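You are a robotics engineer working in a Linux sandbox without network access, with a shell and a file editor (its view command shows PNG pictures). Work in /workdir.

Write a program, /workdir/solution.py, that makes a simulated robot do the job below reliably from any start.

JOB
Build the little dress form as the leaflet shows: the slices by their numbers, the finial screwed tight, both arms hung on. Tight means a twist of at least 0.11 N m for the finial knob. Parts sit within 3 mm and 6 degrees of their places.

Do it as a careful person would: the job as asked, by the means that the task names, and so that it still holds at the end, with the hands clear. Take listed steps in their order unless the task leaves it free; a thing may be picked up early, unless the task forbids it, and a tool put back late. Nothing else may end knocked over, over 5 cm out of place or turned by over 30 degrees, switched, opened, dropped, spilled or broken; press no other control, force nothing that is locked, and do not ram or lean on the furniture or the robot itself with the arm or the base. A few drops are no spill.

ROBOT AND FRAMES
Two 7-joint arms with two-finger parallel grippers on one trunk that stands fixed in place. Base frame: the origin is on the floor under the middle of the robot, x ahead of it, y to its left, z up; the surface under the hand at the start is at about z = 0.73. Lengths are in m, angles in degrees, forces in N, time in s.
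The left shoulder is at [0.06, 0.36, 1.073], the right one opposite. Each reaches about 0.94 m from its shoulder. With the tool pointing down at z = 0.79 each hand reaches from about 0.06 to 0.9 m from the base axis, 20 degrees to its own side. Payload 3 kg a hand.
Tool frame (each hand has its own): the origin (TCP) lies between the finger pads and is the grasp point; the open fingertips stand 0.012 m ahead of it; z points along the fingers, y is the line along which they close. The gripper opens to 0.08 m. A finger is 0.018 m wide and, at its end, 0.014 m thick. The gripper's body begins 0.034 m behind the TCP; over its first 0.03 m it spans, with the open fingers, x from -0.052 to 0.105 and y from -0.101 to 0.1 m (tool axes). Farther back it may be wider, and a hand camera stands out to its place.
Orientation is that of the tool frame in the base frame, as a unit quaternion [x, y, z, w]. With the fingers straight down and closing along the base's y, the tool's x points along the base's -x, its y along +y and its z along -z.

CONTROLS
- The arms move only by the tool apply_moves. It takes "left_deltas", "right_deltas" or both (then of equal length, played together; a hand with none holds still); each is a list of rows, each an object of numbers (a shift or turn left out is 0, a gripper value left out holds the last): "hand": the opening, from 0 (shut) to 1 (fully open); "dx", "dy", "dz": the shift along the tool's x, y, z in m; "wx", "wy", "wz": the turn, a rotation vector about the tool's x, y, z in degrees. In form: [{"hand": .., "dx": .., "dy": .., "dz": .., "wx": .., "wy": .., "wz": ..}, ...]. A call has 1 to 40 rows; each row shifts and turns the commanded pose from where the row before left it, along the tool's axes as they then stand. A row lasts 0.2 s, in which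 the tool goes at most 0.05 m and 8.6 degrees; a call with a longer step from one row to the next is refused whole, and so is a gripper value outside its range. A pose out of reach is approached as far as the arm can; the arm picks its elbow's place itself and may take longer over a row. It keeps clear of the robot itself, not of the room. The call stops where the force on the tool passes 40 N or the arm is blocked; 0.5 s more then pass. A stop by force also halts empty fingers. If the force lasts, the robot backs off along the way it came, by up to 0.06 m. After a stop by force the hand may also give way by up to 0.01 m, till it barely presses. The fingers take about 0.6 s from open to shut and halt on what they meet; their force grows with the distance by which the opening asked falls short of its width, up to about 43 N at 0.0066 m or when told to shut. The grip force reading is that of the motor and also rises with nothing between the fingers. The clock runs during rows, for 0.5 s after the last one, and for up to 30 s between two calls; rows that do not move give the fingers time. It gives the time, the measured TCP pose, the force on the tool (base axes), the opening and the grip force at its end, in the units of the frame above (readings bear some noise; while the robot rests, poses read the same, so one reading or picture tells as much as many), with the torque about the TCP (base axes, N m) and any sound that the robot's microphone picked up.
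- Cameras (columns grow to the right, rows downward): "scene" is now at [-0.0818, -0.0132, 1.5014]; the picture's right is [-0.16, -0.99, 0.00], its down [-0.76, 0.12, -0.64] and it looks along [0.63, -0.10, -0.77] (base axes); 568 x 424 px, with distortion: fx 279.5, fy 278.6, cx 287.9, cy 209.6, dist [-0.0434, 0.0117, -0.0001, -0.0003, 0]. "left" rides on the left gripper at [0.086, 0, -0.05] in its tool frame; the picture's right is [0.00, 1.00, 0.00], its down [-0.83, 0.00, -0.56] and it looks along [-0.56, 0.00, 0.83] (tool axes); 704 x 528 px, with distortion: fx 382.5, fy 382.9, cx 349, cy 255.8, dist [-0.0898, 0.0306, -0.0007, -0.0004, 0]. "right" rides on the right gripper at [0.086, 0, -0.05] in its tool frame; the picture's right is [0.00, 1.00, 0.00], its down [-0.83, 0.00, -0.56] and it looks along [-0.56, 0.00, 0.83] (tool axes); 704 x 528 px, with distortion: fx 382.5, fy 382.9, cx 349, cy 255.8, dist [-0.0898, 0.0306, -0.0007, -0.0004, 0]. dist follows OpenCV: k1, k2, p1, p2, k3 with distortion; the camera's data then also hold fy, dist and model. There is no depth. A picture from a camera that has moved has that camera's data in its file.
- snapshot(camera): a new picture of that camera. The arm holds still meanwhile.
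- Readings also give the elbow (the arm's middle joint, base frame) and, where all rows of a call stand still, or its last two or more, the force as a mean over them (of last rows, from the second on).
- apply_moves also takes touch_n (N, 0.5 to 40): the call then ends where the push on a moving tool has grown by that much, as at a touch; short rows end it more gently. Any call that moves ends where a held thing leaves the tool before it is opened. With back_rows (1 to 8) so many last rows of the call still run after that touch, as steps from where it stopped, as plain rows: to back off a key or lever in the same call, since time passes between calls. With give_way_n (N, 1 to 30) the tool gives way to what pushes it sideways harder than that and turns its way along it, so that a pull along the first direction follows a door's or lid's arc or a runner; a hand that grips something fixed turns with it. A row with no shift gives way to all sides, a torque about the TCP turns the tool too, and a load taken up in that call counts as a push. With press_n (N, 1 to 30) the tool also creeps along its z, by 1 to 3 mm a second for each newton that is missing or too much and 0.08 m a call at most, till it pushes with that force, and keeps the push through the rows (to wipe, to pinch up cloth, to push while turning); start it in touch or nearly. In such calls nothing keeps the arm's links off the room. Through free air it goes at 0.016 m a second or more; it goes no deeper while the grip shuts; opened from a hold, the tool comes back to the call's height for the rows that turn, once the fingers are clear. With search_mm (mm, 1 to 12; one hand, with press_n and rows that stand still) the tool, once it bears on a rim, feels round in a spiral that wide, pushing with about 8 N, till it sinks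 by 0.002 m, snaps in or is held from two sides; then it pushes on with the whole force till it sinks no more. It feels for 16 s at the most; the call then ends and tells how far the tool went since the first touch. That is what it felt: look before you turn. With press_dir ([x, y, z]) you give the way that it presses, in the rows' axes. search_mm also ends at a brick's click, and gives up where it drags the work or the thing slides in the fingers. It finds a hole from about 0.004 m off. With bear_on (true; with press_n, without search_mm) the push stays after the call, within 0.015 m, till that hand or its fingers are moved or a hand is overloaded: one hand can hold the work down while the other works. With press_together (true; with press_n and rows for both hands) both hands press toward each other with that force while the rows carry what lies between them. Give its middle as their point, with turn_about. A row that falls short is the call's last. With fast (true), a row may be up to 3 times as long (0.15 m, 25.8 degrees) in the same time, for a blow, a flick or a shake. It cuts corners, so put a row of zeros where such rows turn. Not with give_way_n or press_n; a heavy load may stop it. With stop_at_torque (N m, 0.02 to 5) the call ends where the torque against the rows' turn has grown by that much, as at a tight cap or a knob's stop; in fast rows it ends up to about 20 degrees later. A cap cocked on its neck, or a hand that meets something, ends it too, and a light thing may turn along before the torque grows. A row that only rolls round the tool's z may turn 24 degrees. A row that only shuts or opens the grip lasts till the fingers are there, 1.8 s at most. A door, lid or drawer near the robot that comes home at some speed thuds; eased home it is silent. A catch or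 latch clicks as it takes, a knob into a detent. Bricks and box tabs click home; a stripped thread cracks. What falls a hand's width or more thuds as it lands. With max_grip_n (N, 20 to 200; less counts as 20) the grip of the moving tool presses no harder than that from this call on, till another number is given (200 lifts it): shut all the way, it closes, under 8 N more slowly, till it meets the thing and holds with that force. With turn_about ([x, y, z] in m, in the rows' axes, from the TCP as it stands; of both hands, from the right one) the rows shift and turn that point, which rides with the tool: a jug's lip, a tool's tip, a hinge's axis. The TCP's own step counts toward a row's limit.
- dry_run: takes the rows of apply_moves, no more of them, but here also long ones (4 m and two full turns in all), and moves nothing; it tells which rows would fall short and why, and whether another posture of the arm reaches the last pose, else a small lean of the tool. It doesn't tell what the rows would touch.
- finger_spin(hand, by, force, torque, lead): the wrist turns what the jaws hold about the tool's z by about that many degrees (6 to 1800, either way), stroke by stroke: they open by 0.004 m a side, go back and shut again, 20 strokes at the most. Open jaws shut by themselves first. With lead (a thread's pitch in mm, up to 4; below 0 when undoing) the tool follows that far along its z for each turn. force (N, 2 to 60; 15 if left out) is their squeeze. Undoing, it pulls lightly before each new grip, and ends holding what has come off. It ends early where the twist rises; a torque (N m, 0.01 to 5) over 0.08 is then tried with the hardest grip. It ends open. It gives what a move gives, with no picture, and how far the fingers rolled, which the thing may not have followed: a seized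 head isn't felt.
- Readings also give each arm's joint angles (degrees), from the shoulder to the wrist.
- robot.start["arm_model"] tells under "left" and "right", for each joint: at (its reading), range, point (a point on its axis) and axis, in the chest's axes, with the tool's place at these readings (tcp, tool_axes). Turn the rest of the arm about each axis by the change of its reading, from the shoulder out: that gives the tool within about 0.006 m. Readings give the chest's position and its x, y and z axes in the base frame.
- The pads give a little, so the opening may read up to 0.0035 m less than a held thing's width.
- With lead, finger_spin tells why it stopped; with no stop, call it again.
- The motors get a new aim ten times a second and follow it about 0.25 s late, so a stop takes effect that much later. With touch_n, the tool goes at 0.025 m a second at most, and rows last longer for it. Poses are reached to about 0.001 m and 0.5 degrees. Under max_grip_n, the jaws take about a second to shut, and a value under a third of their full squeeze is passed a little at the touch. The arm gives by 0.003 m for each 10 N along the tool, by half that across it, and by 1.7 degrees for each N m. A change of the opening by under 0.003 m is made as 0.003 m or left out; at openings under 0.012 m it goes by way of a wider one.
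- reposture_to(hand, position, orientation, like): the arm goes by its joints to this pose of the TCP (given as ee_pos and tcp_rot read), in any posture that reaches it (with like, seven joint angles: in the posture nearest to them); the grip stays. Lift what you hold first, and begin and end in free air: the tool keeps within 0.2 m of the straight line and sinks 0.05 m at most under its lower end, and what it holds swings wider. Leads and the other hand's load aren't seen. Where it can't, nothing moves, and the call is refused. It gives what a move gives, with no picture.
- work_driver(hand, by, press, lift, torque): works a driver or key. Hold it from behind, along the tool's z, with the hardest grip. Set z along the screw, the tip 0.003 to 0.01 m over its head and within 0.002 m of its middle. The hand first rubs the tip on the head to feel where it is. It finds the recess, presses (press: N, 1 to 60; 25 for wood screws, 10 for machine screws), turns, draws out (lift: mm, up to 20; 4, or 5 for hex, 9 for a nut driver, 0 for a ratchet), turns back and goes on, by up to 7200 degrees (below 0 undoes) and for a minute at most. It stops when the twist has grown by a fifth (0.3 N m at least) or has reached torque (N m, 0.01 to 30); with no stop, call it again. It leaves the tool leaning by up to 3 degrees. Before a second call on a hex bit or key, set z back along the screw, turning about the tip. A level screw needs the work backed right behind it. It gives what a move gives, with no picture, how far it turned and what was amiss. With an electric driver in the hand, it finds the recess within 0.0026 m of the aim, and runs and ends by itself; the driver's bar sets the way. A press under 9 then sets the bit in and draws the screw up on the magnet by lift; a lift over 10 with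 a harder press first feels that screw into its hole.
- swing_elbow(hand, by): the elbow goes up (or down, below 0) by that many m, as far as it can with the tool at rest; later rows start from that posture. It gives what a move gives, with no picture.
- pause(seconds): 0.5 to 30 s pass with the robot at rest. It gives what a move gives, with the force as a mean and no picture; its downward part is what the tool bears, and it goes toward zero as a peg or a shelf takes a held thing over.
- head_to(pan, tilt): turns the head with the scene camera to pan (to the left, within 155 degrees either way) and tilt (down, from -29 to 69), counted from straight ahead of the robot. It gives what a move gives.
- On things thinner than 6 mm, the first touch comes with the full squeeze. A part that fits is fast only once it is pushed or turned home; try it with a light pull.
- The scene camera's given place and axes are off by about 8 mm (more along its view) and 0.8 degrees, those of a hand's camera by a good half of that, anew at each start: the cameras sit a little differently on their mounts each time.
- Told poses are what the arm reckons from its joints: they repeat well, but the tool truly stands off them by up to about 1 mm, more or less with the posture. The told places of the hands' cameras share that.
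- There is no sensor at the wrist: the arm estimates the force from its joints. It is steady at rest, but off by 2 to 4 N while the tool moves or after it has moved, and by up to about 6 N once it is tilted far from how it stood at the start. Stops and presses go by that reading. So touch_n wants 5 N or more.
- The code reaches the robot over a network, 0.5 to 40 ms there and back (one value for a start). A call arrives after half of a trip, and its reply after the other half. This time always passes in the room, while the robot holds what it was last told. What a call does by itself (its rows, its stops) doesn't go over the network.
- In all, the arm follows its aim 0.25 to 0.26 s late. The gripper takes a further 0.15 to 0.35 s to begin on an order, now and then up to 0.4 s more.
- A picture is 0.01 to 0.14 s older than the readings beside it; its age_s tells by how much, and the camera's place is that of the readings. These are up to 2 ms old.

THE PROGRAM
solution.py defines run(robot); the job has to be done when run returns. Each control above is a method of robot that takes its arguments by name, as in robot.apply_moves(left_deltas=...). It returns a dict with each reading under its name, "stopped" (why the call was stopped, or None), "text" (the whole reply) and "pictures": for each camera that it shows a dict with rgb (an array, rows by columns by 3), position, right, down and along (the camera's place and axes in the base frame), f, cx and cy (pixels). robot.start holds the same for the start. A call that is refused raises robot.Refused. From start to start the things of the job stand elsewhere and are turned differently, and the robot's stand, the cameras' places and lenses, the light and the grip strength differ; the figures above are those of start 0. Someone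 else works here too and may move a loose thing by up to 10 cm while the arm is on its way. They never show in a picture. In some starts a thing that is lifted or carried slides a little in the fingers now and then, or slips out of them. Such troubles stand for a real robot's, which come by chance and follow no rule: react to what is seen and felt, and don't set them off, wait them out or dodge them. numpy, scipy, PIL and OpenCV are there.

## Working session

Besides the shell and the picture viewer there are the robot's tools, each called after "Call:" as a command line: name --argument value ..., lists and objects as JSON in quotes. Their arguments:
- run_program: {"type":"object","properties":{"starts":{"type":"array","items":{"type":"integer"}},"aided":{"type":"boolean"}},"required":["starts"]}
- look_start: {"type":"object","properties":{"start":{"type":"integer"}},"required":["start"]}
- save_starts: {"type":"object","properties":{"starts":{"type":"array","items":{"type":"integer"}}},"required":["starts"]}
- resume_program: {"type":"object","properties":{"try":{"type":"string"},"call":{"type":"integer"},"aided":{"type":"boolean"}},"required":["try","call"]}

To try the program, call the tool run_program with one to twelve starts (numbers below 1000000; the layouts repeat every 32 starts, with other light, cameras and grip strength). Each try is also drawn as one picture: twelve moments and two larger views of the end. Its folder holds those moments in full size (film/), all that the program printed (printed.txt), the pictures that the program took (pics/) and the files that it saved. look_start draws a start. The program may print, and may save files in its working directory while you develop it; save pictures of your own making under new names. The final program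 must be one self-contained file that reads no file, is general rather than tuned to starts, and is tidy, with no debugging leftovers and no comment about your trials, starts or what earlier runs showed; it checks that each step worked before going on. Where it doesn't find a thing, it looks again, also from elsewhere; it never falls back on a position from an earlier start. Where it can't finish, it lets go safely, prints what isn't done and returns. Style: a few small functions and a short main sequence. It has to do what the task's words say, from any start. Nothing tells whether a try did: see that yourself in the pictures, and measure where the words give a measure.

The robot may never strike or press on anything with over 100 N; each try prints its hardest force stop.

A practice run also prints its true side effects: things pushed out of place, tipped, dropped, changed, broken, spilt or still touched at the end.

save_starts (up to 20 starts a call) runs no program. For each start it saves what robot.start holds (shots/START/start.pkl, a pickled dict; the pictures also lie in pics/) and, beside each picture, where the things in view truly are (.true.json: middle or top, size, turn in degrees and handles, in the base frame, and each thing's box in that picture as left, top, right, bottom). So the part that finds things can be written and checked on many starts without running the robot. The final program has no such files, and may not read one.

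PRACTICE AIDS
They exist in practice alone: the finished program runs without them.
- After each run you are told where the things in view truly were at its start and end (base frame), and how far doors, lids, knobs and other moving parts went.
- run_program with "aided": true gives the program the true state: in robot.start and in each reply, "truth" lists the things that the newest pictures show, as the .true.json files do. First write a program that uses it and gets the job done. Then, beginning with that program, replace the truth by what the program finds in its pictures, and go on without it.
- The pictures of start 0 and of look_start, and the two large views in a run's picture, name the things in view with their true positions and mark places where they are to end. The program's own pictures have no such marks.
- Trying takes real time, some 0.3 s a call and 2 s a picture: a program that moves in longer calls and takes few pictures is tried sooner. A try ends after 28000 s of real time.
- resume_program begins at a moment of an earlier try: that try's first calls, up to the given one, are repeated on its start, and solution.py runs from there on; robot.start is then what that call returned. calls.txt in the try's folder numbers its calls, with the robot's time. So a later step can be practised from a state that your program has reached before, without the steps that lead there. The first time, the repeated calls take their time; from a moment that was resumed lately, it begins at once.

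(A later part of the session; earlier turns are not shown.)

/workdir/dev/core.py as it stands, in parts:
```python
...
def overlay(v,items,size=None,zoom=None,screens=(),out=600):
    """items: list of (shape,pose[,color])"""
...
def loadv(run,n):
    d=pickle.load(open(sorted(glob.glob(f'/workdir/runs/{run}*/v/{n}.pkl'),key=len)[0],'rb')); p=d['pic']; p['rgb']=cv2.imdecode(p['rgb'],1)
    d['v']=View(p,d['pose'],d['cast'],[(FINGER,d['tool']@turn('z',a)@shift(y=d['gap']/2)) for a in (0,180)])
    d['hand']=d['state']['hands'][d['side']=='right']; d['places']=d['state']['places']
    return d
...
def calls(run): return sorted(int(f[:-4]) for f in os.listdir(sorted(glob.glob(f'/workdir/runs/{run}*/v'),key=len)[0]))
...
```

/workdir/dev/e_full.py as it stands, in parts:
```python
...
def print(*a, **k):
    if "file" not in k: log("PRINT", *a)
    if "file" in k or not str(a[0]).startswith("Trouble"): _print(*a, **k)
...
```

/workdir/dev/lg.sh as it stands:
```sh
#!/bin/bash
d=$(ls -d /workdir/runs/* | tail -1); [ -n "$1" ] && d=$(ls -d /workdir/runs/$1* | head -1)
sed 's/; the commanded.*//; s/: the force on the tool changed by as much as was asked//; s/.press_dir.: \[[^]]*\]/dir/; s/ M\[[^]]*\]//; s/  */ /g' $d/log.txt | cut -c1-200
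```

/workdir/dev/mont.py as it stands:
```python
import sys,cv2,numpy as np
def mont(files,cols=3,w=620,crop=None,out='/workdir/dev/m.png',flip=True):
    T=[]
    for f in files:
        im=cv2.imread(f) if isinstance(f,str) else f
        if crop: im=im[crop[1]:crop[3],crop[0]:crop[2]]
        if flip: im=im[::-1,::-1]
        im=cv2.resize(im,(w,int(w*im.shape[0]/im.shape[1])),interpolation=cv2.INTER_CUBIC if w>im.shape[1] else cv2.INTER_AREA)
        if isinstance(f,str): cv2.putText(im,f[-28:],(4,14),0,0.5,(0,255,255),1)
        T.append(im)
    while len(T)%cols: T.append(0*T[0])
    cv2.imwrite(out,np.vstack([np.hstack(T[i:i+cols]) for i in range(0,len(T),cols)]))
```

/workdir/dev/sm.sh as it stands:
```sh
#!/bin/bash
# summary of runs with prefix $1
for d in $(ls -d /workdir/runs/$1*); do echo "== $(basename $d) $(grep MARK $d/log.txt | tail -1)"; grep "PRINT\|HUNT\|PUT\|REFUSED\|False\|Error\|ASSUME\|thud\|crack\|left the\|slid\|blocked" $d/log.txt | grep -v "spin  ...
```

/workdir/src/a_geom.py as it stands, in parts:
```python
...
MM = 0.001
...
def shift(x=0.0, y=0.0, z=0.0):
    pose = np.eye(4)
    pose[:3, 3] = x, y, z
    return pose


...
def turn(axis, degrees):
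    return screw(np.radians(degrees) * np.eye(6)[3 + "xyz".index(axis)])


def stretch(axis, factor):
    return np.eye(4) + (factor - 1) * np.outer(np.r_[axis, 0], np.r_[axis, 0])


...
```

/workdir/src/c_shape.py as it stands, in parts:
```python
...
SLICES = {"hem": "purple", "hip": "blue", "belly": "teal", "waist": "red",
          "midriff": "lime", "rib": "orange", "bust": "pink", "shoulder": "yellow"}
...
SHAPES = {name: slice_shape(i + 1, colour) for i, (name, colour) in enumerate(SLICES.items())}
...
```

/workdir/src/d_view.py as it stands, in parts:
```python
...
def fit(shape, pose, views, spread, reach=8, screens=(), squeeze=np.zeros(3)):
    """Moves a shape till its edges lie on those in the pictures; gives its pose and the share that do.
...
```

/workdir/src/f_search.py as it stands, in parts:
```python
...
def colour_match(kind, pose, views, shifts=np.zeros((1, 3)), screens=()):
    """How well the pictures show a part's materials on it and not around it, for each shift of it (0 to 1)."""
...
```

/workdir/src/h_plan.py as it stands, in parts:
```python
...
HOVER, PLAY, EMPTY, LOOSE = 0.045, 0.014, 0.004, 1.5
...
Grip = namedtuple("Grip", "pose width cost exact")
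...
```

```bash
cd /workdir/dev; ./sm.sh 030 150; ls ../runs/030_start1 | grep -v state_; grep -A25 Traceback ../runs/030_start4/log.txt | grep -v "^    " | tail -12
```

```text
== 030_start1 [613] MARK done real 1824
[265] REFUSED reposture_to it found no way there; nothing moved
[297] PRINT Trouble: the underside of the neck cannot be seen
[299] PUT [0.43 0.25 0.74] right w30 tilt -0 cost 0.01
[434] SEATED finial False
[434] PRINT Trouble: the finial did not go down tight
[544] PRINT Trouble: the shoulder is not seen on the form
[565] PRINT Trouble: the shoulder is not seen on the form
[586] PRINT Trouble: the shoulder is not seen on the form
[613] PRINT The dress form is built.
-2.7 -1.7 -2.4 -1.3  -2.1 -1.6  -0.9 -0.1 0.7 3.2 1.7 
== 030_start16 [238] MARK done real 478
[53] PUT [ 0.43 -0.25  0.74] right w30 tilt -0 cost 0.11
[275] SEATED bust False
[275] PRINT Trouble: the bust did not go into its place
ValueError: not enough values to unpack (expected 3, got 0)
[284] PRINT EXC ValueError('not enough values to unpack (expected 3, got 0)') call 284
-1.3 -1.4 -1.5 -1.8  -2.2 6.5 
== 030_start4 [500] MARK done real 1514
[146] PUT [0.61 0.06 0.74] left w11 tilt 20 cost 2.94
[507] PRINT Trouble: the shoulder is not seen on the form
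ValueError: not enough values to unpack (expected 3, got 0)
[519] PRINT EXC ValueError('not enough values to unpack (expected 3, got 0)') call 519
-2.9  -3.7 -1.9 -1.1 -3.4 -2.1 -2.5 -3.9 -0.4 0.1 2.2 -2.2 
== 030_start8 [368] MARK done real 675
[52] PUT [ 0.65 -0.06  0.74] right w55 tilt 0 cost 0.01
[95] SEATED hem False
[95] PRINT Trouble: the hem did not go into its place
[290] PRINT Trouble: the bust is not in the fingers
[292] HUNT bust
[395] PRINT Trouble: the neck is not in the fingers
[396] PUT [0.53 0.19 0.75] left w30 tilt 22 cost 2.15
[442] PRINT Trouble: the neck is not in the fingers
[444] PUT [0.53 0.19 0.75] right w30 tilt 22 cost 1.90
[489] PRINT Trouble: the neck is not in the fingers
[490] PUT [0.53 0.19 0.75] left w30 tilt 22 cost 1.82
[539] PRINT Trouble: the neck is not in the fingers
[540] PRINT Trouble: there is no place to put the neck down
[541] PRINT Trouble: there is no place to put the neck down
[542] PRINT Trouble: there is no place to put the neck down
[543] PRINT Trouble: there is no place to put the neck down
[544] PRINT Trouble: there is no place to put the neck down
[545] PRINT Trouble: there is no place to put the neck down
[546] PRINT Trouble: there is no place to put the neck down
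[547] PRINT Trouble: there is no place to put the neck down
[547] PRINT Not done: mounting the neck, mounting the disc, mounting the finial, tightening the finial, straightening the slices, mounting the first a
6.1 -2.4 -1.4 -3.1 -1.9 -1.6 -1.4 -2.1 -1.8 
calls.txt
film
film.png
log.txt
pics
printed.txt
solution.py
v
[519] Traceback (most recent call last):
  File "solution.py", line 1628, in g
  File "solution.py", line 1645, in run
  File "solution.py", line 1541, in run
  File "solution.py", line 1577, in g
  File "solution.py", line 1514, in persist
  File "solution.py", line 1326, in find_form
  File "solution.py", line 1181, in look_around
  File "solution.py", line 1169, in spot
  File "solution.py", line 1577, in g
  File "solution.py", line 756, in search
```

```bash
cd /workdir/dev; L(){ ./lg.sh $1 | awk -F'[][]' -v a=$2 -v b=$3 '$2>=a && $2<=b' | grep -v "travel\|fingers 8" | cut -c1-${4:-170}; }; cat > L.sh <<'EOF'
#!/bin/bash
cd /workdir/dev; ./lg.sh $1 | awk -F'[][]' -v a=$2 -v b=$3 '$2>=a && $2<=b' | grep -v "travel\|fingers 8" | cut -c1-${4:-170}
EOF
chmod +x L.sh; echo "--- 16 bust"; ./L.sh 030_start16 244 284; echo "--- 8 hem"; ./L.sh 030_start8 72 96
```

```text
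--- 16 bust
[246] judge bust 0.79 [-0.34 -0.49 -0.88 -0.89 0.43 0.09] T [-0.1 -0.5 -0.5] yaw 0.2 tilt 0.5/0
[246] judge bust 0.04 [-0.19 -1.38 0.85 -1.89 -0.22 -0.06] T [ 0. -1.4 1.2] yaw -179.9 tilt 1.5/0
[247] fingers 52 {} F[ 1.1 -3.6 -0.1] gap 51.8/0
[248] move r {} err [ 0.36 0.35 0.56 0.21 -0.17 -0.22] F[ 0.8 -2.7 -1. ] gap 51.8/0
[249] move r {'touch_n': 8} err [ 0.06 -0.35 0.26 0.37 -0.21 -0.22] F[ 2. -1.6 -1.6] gap 51.8/0
[250] fingers 0 {'max_grip_n': 30} F[ 1.9 -1.6 -1.8] gap 33.1/25
[251] move r {} err [ 0.06 0.15 0.16 -0.2 -0.17 -0.22] F[-0.1 -1.6 -1.9] gap 32.9/26
[253] judge bust 0.69 [-0.02 -0.17 -0.03 -0.15 0.23 -0.13] T [-0.2 -0.2 0.2] yaw 0.2 tilt 0.8/0
[253] refit bust 0.70 s 0.903 [-0.06 -0.26 0.05 -0.22 0.27 -0.14] T [-0.2 -0.3 0.3] yaw 0.2 tilt 0.9/0
[253] hold [-0.13 0.13 0.37 -0.3 0.17 -0.09]
[257] judge bust 0.66 [-0.06 -0.15 0.07 -0.2 0.16 0.06] T [-0.3 0. 0.2] yaw 0.4 tilt 0.5/0
[257] refit bust 0.65 s 0.898 [-0.17 -0.33 0.24 -0.31 0.26 0.12] T [-0.4 -0.2 0.4] yaw 0.5 tilt 0.6/0
[257] hold [-0.06 0.15 0.28 -0.33 0.43 -0.15]
[257] judge rib 0.67 [-1.27 -1.16 -0.4 -0. 0. 0.4 ] T [-0.8 -0. -0. ] yaw -0.3 tilt 0.0/0
[258] move r {} err [-0. -0.14 -0.26 -0.07 0.05 0.23] F[ 1. -0.3 -1.2] gap 32.8/28
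[260] judge bust 0.65 [ 0.08 0.01 -0.02 0.07 0.04 0.09] T [-0.8 -0.1 -0.7] yaw 0.0 tilt 0.1/1
[260] refit bust 0.66 s 0.901 [ 0.11 0.04 -0.05 0.12 0.09 0.18] T [-0.8 -0.1 -0.7] yaw 0.1 tilt 0.1/1
[260] hold [-0.09 0.12 0.31 -0.4 0.4 -0.24]
[261] move r {} err [ 0.04 -0.13 -0.18 -0. 0.09 0.32] F[ 1. -0.3 -1.3] gap 32.8/27
[262] move r {'touch_n': 6} err [ 0.14 0.37 0.82 -0. 0.09 0.32] F[-0.4 0.7 -0.9] gap 32.8/27
[263] fingers 40 {} F[-0.6 0.6 -1.1] gap 39.8/0
[264] apply_moves stopped in row 4 (right hand)
[264] move r {'touch_n': 7} err [-0.06 0.57 9.52 0.1 0.15 0.22] F[-1.6 -0.4 1.1] gap 40.0/0
[264] HEIGHT [-0.1 0.6 6.5]
[265] fingers 52 {} F[-0.9 -0.7 0.5] gap 51.7/0
[266] move r {} err [ 0.24 -0.33 -0.68 0.17 -0.21 -0.19] F[ 0.9 -1.4 -3.6] gap 51.8/0
[269] refit bust 0.76 s 1.000 [ 3.48 4.77 4.55 -9.06 7.47 -2.62] T [-0.3 0.7 -0.5] yaw -0.1 tilt 11.7/12
[272] refit bust 0.74 s 1.000 [ 3.51 4.87 4.38 -9.04 7.38 -2.7 ] T [-0.3 0.8 -0.6] yaw -0.2 tilt 11.7/12
[275] refit bust 0.73 s 1.000 [ 3.49 4.88 4.37 -9.14 7.27 -2.9 ] T [-0.3 0.9 -0.7] yaw -0.3 tilt 11.7/12
[275] SEATED bust False
[275] PRINT Trouble: the bust did not go into its place
[284] judge rib 0.46 [0.77 1.3 0.09 1.31 0.1 0.3 ] T [-0. 0.3 1.1] yaw -0.0 tilt 1.3/0
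[284] judge rib 0.48 [ 1.41 -0.22 -0.44 -0.16 -0.18 1.51] T [ 0.6 -1.2 0.5] yaw -178.8 tilt 0.2/0
[284] Traceback (most recent call last):
[284] PRINT EXC ValueError('not enough values to unpack (expected 3, got 0)') call 284
--- 8 hem
[73] judge hem 0.73 [-0.26 0.06 -0.02 0.33 0.75 0.13] T [-0.2 -0.4 -0.5] yaw -0.2 tilt 0.4/0
[73] refit hem 0.71 s 0.925 [-0.49 0.14 -0.25 0.41 0.97 0.17] T [-0.4 -0.3 -0.8] yaw -0.1 tilt 0.7/0
[73] hold [ 0.29 -0.06 0.32 -0.16 -0.73 -0.12]
[77] judge hem 0.69 [ 0.1 0.02 0.03 -0.29 0.06 0.07] T [-0.1 -0. 0.1] yaw -0.4 tilt 0.2/0
[77] refit hem 0.69 s 0.917 [ 0.13 -0.22 0.29 -0.71 0.11 0.15] T [-0. -0.3 0.4] yaw -0.3 tilt 0.2/0
[77] hold [ 0.17 -0.1 0.29 -0.22 -0.44 -0.19]
[77] judge stand 0.63 [ 0.14 0.05 0.9 -0.06 -0.02 0.24] T [ 0.4 -0.2 2. ] yaw 0.4 tilt 0.2/0
[78] move r {} err [-0.42 -0.34 0.41 0.28 0.06 0.17] F[ 2.2 -0.2 0.4] gap 33.3/24
[80] judge hem 0.72 [ 0.07 0.07 -0.09 0.24 0.06 0. ] T [ 0.2 -0. 0. ] yaw -0.4 tilt 0.4/0
[80] refit hem 0.71 s 0.924 [ 0.07 0.19 -0.21 0.37 0.1 0.05] T [ 0.2 0.1 -0.1] yaw -0.3 tilt 0.6/0
[80] hold [ 0.19 -0.12 0.38 -0.29 -0.69 -0.19]
[81] move r {} err [-0.21 -0.15 0.02 -0.04 0.21 0.17] F[ 2.5 -1.2 -0.1] gap 33.3/23
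[82] move r {'touch_n': 6} err [-0.11 -0.35 0.12 -0.04 0.21 0.17] F[ 2.2 -0.1 0.9] gap 33.3/23
[83] fingers 40 {} F[ 1.9 -0.2 1.4] gap 39.4/0
[84] apply_moves stopped in row 5 (right hand)
[84] move r {'touch_n': 7} err [-0.11 1.05 9.12 0.12 0.21 0.25] F[2.7 1. 3.7] gap 39.4/0
[84] HEIGHT [-0.1 1. 6.1]
[85] fingers 52 {} F[3.3 1.1 4.7] gap 51.2/0
[86] move r {} err [-0.01 -1.25 -0.48 0.04 -0.2 -0.4 ] F[ 0.6 1. -0.4] gap 51.5/0
[89] refit hem 0.73 s 1.000 [-0.22 -4.12 4.04 12.5 0.35 1.62] T [ 0.2 0. -0.6] yaw 0.1 tilt 12.5/13
[92] refit hem 0.78 s 1.000 [-0.2 -4.1 3.92 12.89 0.36 1.67] T [ 0.2 0.1 -0.7] yaw 0.1 tilt 12.9/13
[95] refit hem 0.75 s 1.000 [-0.11 -4.36 4.22 12.9 0.65 1.92] T [ 0.3 -0.2 -0.4] yaw 0.4 tilt 12.9/13
[95] SEATED hem False
[95] PRINT Trouble: the hem did not go into its place
```

```bash
cd /workdir/dev; echo "--- 1 finial"; ./L.sh 030_start1 405 470 200 | grep -v "move"; echo "--- 1 shoulder"; ./L.sh 030_start1 538 613 | grep -v "move\|fingers" | awk '!/judge shoulder 0.[01]/' | head -40
```

```text
--- 1 finial
[405] HEIGHT [0.2 0.1 0.7]
[406] fingers 36 {} F[ 2. -2. -1.8] gap 36.2/0
[410] refit finial 0.77 s 1.000 [-1.04 1.12 0.73 0.16 0.21 0.25] T [-1. 0.5 0.2] yaw 171.3 tilt 0.3/0
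[410] SEATED finial True
[410] MARK done real 768
[410] STEP ['tightening the finial'] t 594
[415] judge neck 0.47 [-0.31 0.59 -0.01 0. 0. 0. ] T [-0.2 -0. 0.2] yaw 90.0 tilt 0.0/0
[416] fingers 36 {} F[ 0.5 -1.7 0.2] gap 35.8/0
[419] finger_spin fingers rolled: 1120.0 | strokes: 7
[419] spin False None F[ 1.7 -1.8 0.7] gap 34.9/0
[421] finger_spin fingers rolled: 1080.0 | strokes: 7
[421] spin False None F[ 0.8 -1.5 0.2] gap 34.9/0
[423] finger_spin fingers rolled: 46.0 | strokes: 2 | stopped: the twist at the wrist rose to the torque asked for
[423] spin True 'the twist at the wrist rose to the torque asked for' F[-1. -0.8 -0.2] gap 33.9/0
[426] refit finial 0.71 s 1.000 [-1.27 -0.95 1.28 0.27 0.24 0.02] T [0.5 0. 0.7] yaw -155.9 tilt 0.4/0
[431] refit finial 0.76 s 1.000 [-1.82 -1.32 0.43 0.2 -0.07 -0.04] T [-0.1 -0.4 -0.1] yaw -156.0 tilt 0.2/0
[434] refit finial 0.78 s 1.000 [-1.85 -1.3 0.3 -0.04 0.05 -0.1 ] T [-0.1 -0.3 -0.3] yaw -156.0 tilt 0.1/0
[434] SEATED finial False
[434] PRINT Trouble: the finial did not go down tight
[445] judge shoulder 0.16 [-2.23 1.49 -0.56 -1.28 -1. -7.38] T [-0.5 2.7 -0.1] yaw 8.7 tilt 1.6/0
[445] judge shoulder 0.04 [-1.27 0.4 -0.87 -0.25 0.77 -3.15] T [ 0.5 1.6 -0.4] yaw -167.1 tilt 0.8/0
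[445] search shoulder 0.08 T [ 8.1 -19.3 0.7] yaw 87.6 tilt 177.0/0
[451] judge neck 0.38 [-1.51 -1.77 0.2 -0. 0. 0. ] T [ 0.2 -0.8 0.4] yaw 110.0 tilt 0.0/0
[452] fingers 36 {} F[ 0.4 -0.8 -0.3] gap 36.2/0
[455] finger_spin fingers rolled: 37.0 | strokes: 2 | stopped: the twist at the wrist rose to the torque asked for
[455] spin True 'the twist at the wrist rose to the torque asked for' F[-0.4 0.5 0.5] gap 33.9/0
[458] refit finial 0.75 s 1.000 [-0.27 0.59 0.57 0.46 0.35 -0.18] T [-0. -0.2 0.2] yaw -155.2 tilt 0.6/0
[458] SEATED finial True
[458] MARK done real 1379
[458] STEP ['straightening the slices', 'straightening the form'] t 848
[464] judge shoulder 0.63 [-1.27 -1.33 -0.17 0.04 0.04 3.46] T [ 0.3 -0.1 0.3] yaw -0.5 tilt 0.1/0
[464] judge shoulder 0.63 [-1.3 -1.38 -0.21 0.04 0.02 -1.38] T [ 0.3 -0.2 0.3] yaw -0.3 tilt 0.0/0
[464] judge shoulder 0.62 [-1.33 -1.44 -0.24 0.04 -0. -6.21] T [ 0.3 -0.2 0.3] yaw -0.2 tilt 0.0/0
[464] judge shoulder 0.28 [-1.97 0.22 0.17 0. -0.04 -6.9 ] T [-0.3 1.4 0.7] yaw 4.1 tilt 0.0/0
[464] judge shoulder 0.07 [0.85 0.34 0.07 0.01 0.01 0.37] T [2.6 1.6 0.6] yaw 16.4 tilt 0.0/0
[464] judge shoulder 0.08 [-0.15 0.09 0.23 0. -0. -1.1 ] T [1.6 1.3 0.7] yaw 19.9 tilt 0.0/0
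[464] judge shoulder 0.06 [-0.65 -1.42 -0.96 0. 0.01 -0.4 ] T [ 1.1 -0.1 -0.5] yaw 25.6 tilt 0.0/0
[464] judge shoulder 0.04 [-0.47 -1.16 -0.16 -0.01 0.01 1.5 ] T [1.4 0.1 0.3] yaw 32.6 tilt 0.0/0
[464] judge shoulder 0.06 [ 0.9 -1.04 -0.27 0. 0. 0.89] T [2.8 0.3 0.2] yaw 36.9 tilt 0.0/0
[465] fingers 44 {} F[ 1.8 -0.3 -0.6] gap 44.2/0
[468] fingers 0 {'max_grip_n': 20} F[ 1.8 -1.7 -0.2] gap 28.2/21
[470] fingers 44 {} F[ 0.9 -1.9 -0.6] gap 43.8/0
--- 1 shoulder
[544] PRINT Trouble: the shoulder is not seen on the form
[557] judge shoulder 0.49 [-0.83 0.16 -0.68 1.27 1.2 -2.48] T [-0.4 -0. 0.1] yaw 0.2 tilt 1.7/0
[557] judge shoulder 0.35 [-1.12 1.4 -0.44 -0.76 0.06 -2.55] T [-0.7 1.2 0.3] yaw -179.9 tilt 0.8/0
[557] refit shoulder 0.14 s 1.000 [-1.79 -0.94 -0.84 1.2 -0.91 0.34] T [ 4.1 -19.9 -5.8] yaw 178.3 tilt 52.2/0
[557] search shoulder 0.14 T [ 4.1 -19.9 -5.8] yaw 178.3 tilt 52.2/0
[565] judge shoulder 0.21 [ 0.89 -0.63 -0.29 -0. 0.05 0.1 ] T [ 0.2 -0.3 0.5] yaw 0.3 tilt 0.0/0
[565] judge shoulder 0.22 [ 0.96 -0.69 -0.38 0. 0.04 -4.78] T [ 0.3 -0.3 0.4] yaw 0.4 tilt 0.0/0
[565] PRINT Trouble: the shoulder is not seen on the form
[578] judge shoulder 0.49 [ 0.28 -0.54 -0.26 1.21 1.18 0.04] T [-0.4 -0.2 0.5] yaw 0.3 tilt 1.7/0
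[578] judge shoulder 0.37 [-0.09 0.66 -0.06 -0.97 -0. 0.05] T [-0.8 1. 0.7] yaw -179.7 tilt 1.0/0
[578] search shoulder 0.07 T [ 58.5 -2.7 -11.8] yaw -66.5 tilt 150.3/0
[586] judge shoulder 0.23 [ 0.6 -0.56 0.14 -0. 0.05 4.88] T [-0.1 -0.2 0.9] yaw 0.1 tilt 0.0/0
[586] judge shoulder 0.25 [ 0.71 -0.71 -0.04 0. 0.04 0.13] T [ 0. -0.4 0.7] yaw 0.3 tilt 0.0/0
[586] judge shoulder 0.25 [ 0.76 -0.81 -0.14 0. 0.03 -4.67] T [ 0.1 -0.5 0.6] yaw 0.5 tilt 0.0/0
[586] PRINT Trouble: the shoulder is not seen on the form
[599] judge shoulder 0.48 [ 0.12 -0.51 -0.09 1.18 1.19 0. ] T [-0.6 -0.2 0.7] yaw 0.2 tilt 1.7/0
[599] judge shoulder 0.37 [-0.25 0.66 0.07 -1.14 0.03 0.02] T [-1. 1. 0.8] yaw -179.8 tilt 1.1/0
[599] refit shoulder 0.15 s 1.000 [-5.93 0.04 -2.27 1.84 -8.26 -0.28] T [ 26.7 25.2 -22.1] yaw 159.3 tilt 92.1/0
[599] search shoulder 0.15 T [ 26.7 25.2 -22.1] yaw 159.3 tilt 92.1/0
[607] judge shoulder 0.31 [ 0.49 -0.46 -0.09 0. 0.05 4.84] T [-0.2 -0.1 0.7] yaw 0.0 tilt 0.0/0
[607] judge shoulder 0.30 [ 0.58 -0.59 -0.24 0. 0.04 0.06] T [-0.1 -0.3 0.5] yaw 0.3 tilt 0.0/0
[607] judge shoulder 0.34 [ 0.64 -0.68 -0.34 0.01 0.03 -4.79] T [-0. -0.3 0.4] yaw 0.4 tilt 0.0/0
[607] MARK done real 1818
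[607] STEP [] t 1178
[613] MARK done real 1824
[613] PRINT The dress form is built.
```

```bash
cd /workdir/dev; echo "--- 8 neck"; ./L.sh 030_start8 368 402 170 | grep -v "move\|fingers"; ./L.sh 030_start8 286 293 170 | grep -v "move\|fingers"; cat > t32.py <<'EOF'
from core import *
run,name=sys.argv[1:3]; I=[]
for n in map(int,sys.argv[3:]):
    d=loadv(run,n); h=d['hand']; v=d['v']
    P=d['tool']@h['hold'] if h['load']==name else d['places'][name]
    I.append(overlay(v,[(SHAPES[name],P)],out=400,size=None))
mont(I,min(4,len(I)),400)
EOF
ls ../runs/030_start8/v | sort -n | awk -F. '$1>368 && $1<405' | tr '\n' ' '
```

```text
--- 8 neck
[368] refit shoulder 0.50 s 1.000 [ 1.67 0.45 -0.41 -0.7 -0.37 -1.57] T [ 1. -0.5 -0.4] yaw 0.1 tilt 0.8/0
[368] SEATED shoulder True
[368] MARK done real 675
[368] STEP ['mounting the neck'] t 519
[368] TAKE neck left w30 tilt 22 cost 2.23
[375] judge neck 0.65 [-0.61 0.57 0.58 0.29 -0.19 -0.04] T [ 0.3 -0.1 -1.3] yaw 13.1 tilt 96.6/97
[382] judge neck 0.55 [-0.22 0.59 0.45 0.02 0.04 -0.53] T [-0. 0.2 -1.3] yaw 96.0 tilt 96.6/97
[382] refit neck 0.53 s 0.920 [-0.24 0.69 0.38 -0.06 4.4 -1.37] T [-0. 0.3 -1.4] yaw 62.0 tilt 96.5/97
[382] hold [-0.22 -0.16 -0.19 -0.36 -0.12 0.61]
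[395] judge neck 0.19 [ 0. -0.03 0.01 0.1 0.22 0.03] T [-0. 0.8 0.6] yaw -92.7 tilt 0.8/1
[395] refit neck 0.22 s 0.913 [-0.01 0.01 0.03 0.33 0.54 -0.48] T [-0.1 0.8 0.6] yaw -92.9 tilt 0.9/1
[395] hold [-0.22 -0.16 -0.19 -0.36 -0.12 0.61]
[396] PUT [0.53 0.19 0.75] left w30 tilt 22 cost 2.15
[401] judge neck 0.75 [-0.14 0.04 0.2 0.02 -0.01 -0.24] T [ 0.8 -0.7 -0.3] yaw 16.5 tilt 96.8/97
[401] refit neck 0.76 s 0.914 [-0.37 0.08 0.54 0.24 0.02 -0.35] T [ 0.5 -0.6 0. ] yaw 16.5 tilt 96.8/97
[401] hold [-0.02 -0.13 -0.32 -0.47 -0.1 0.82]
[290] hold [ 0.04 -0.66 0.03 0.16 0.01 0.02]
[292] HUNT bust
375.pkl 382.pkl 388.pkl 395.pkl 401.pkl 
```

```bash
cd /workdir/dev; python3 t32.py 030_start8 neck 382 395 401; ./L.sh 030_start8 278 293 170;  ./L.sh 030_start1 288 299 170
```

```text
[278] refit rib 0.64 s 1.000 [ 0.01 0. 0.24 0.89 -0.04 0.41] T [ 0.1 -0.7 -0.3] yaw -0.6 tilt 0.9/0
[278] SEATED rib True
[278] MARK done real 514
[278] STEP ['mounting the bust'] t 400
[278] TAKE bust left w38 tilt 1 cost 0.02
[283] judge bust 0.77 [ 0.42 0.13 0.11 0.23 -0.08 -0.05] T [ 0.2 -0.3 -0.3] yaw -0.0 tilt 0.7/0
[283] judge bust 0.10 [ 0.96 -2.07 -0.07 0.22 -0.25 0.5 ] T [ 0.8 -2.5 -0.5] yaw -179.5 tilt 0.6/0
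[284] fingers 52 {} F[ 1.5 -0.7 0. ] gap 51.8/0
[285] move l {} err [-0.4 0.36 0.33 -0.3 0.1 -0.09] F[ 1.5 -0.7 -0.1] gap 51.8/0
[286] move l {'touch_n': 8} err [-0.1 0.36 -0.07 -0.3 0.1 -0.09] F[2.1 0.2 0. ] gap 51.8/0
[287] fingers 0 {'max_grip_n': 30} F[ 0. 0.2 -0.3] gap 0.0/18
[288] move l {} err [-0.4 0.86 -0.07 0.16 -0. 0.02] F[ 0.8 -0.5 -0.8] gap 0.0/18
[290] hold [ 0.04 -0.66 0.03 0.16 0.01 0.02]
[290] PRINT Trouble: the bust is not in the fingers
[291] fingers 0 {} F[ 0.8 -0.5 -0.8] gap 0.0/18
[292] HUNT bust
[288] judge neck 0.78 [-0.06 0.36 -0.23 -0.12 0.06 0.49] T [-0.8 0.4 -0. ] yaw 70.6 tilt 0.1/0
[289] fingers 44 {} F[-0.2 -0.8 1.3] gap 43.5/0
[290] move r {} err [ 0.44 0.3 0.1 0.06 0.03 -0.12] F[-0.2 -2.2 1.2] gap 43.5/0
[291] move r {'touch_n': 8} err [ 0.24 -0.1 0.3 0.06 0.03 -0.12] F[ 0.8 0.6 -0.6] gap 43.5/0
[292] fingers 0 {'max_grip_n': 30} F[ 0.8 0.5 -0.5] gap 26.9/21
[293] move r {} err [-0.26 0.2 0.5 0.06 0.03 -0.12] F[0.4 0.4 1.3] gap 26.9/21
[295] judge neck 0.62 [-0.02 0.01 -0.09 -0.09 0.18 0.05] T [-0.2 0.8 -0. ] yaw 130.6 tilt 0.3/1
[295] refit neck 0.62 s 0.925 [ 0.01 0.07 -0.14 -0.15 0.24 0.67] T [-0.2 0.9 -0.1] yaw 131.3 tilt 0.4/1
[295] hold [ 0. 0.19 0.39 -0.07 0.2 -0.16]
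[297] PRINT Trouble: the underside of the neck cannot be seen
[299] fingers 0 {} F[ 1.2 4.5 -0.6] gap 26.9/21
[299] PUT [0.43 0.25 0.74] right w30 tilt -0 cost 0.01
```

View /workdir/dev/m.png

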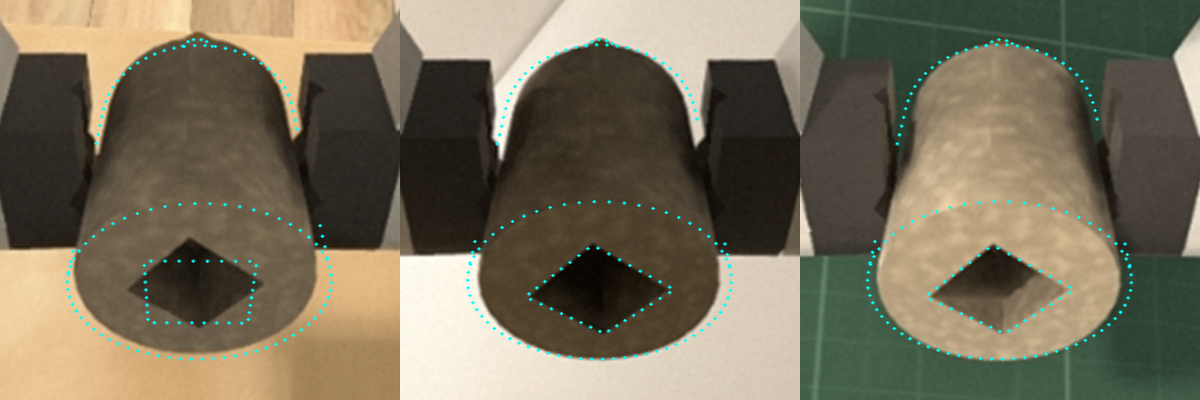

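```bash
cd /workdir/dev; cat > t33.py <<'EOF'
from core import *
import collections
R=collections.defaultdict(list); rng=np.random.default_rng(0)
for run in sys.argv[1:]:
  for n in calls(run):
    d=loadv(run,n); h=d['hand']; v=d['v']; name=h['load']
    if not name or d['gap']<EMPTY: continue
    g=Grip(*h['grip']); S=d['tool']@stretch((0,1,0),np.clip((d['gap']+MM)/g.width,.7,1)); sh=SHAPES[name]; row=[]
    for off in (np.eye(4),shift(.004,0,0),shift(0,0,.004),turn('y',12),shift(0,0,.01)):
        P,e=fit(sh,S@off@h['hold'],[v],(.5,.5,.5,1,1,1),5,squeeze=d['tool'][:3,1]); row.append(e)
        if len(row)==1: c=colour_match(name,P,[v],screens=[(sh,P)])[0]
    R['slice' if name in SLICES and name!='shoulder' else name[-6:]].append([c]+row)
for k,r in R.items(): r=np.array(r); print(k,len(r),'colour min %.2f'%r[:,0].min(),'right',np.percentile(r[:,1],[0,10,50]).round(2),'wrong max',r[:,2:].max(0).round(2),'med',np.median(r[:,2:],0).round(2))
EOF
python3 t33.py 030_start1 030_start4 030_start8 030_start16
```

```text
slice 90 colour min 0.61 right [0.48 0.74 0.8 ] wrong max [0.52 0.67 0.44 0.43] med [0.4  0.38 0.33 0.29]
oulder 9 colour min 0.42 right [0.5  0.65 0.76] wrong max [0.53 0.7  0.44 0.39] med [0.46 0.49 0.42 0.35]
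neck 21 colour min 0.19 right [0.67 0.75 0.83] wrong max [0.46 0.32 0.6  0.32] med [0.32 0.23 0.45 0.18]
disc 6 colour min 0.61 right [0.81 0.82 0.88] wrong max [0.34 0.4  0.22 0.14] med [0.31 0.39 0.18 0.1 ]
finial 6 colour min 0.75 right [0.82 0.83 0.84] wrong max [0.39 0.27 0.58 0.24] med [0.3  0.25 0.55 0.21]
st arm 6 colour min 0.73 right [0.64 0.66 0.71] wrong max [0.74 0.65 0.41 0.65] med [0.5  0.56 0.38 0.51]
nd arm 6 colour min 0.75 right [0.56 0.59 0.71] wrong max [0.77 0.66 0.41 0.68] med [0.53 0.55 0.38 0.49]
stand 2 colour min 0.87 right [0.63 0.63 0.64] wrong max [0.55 0.46 0.17 0.21] med [0.42 0.45 0.16 0.21]
```

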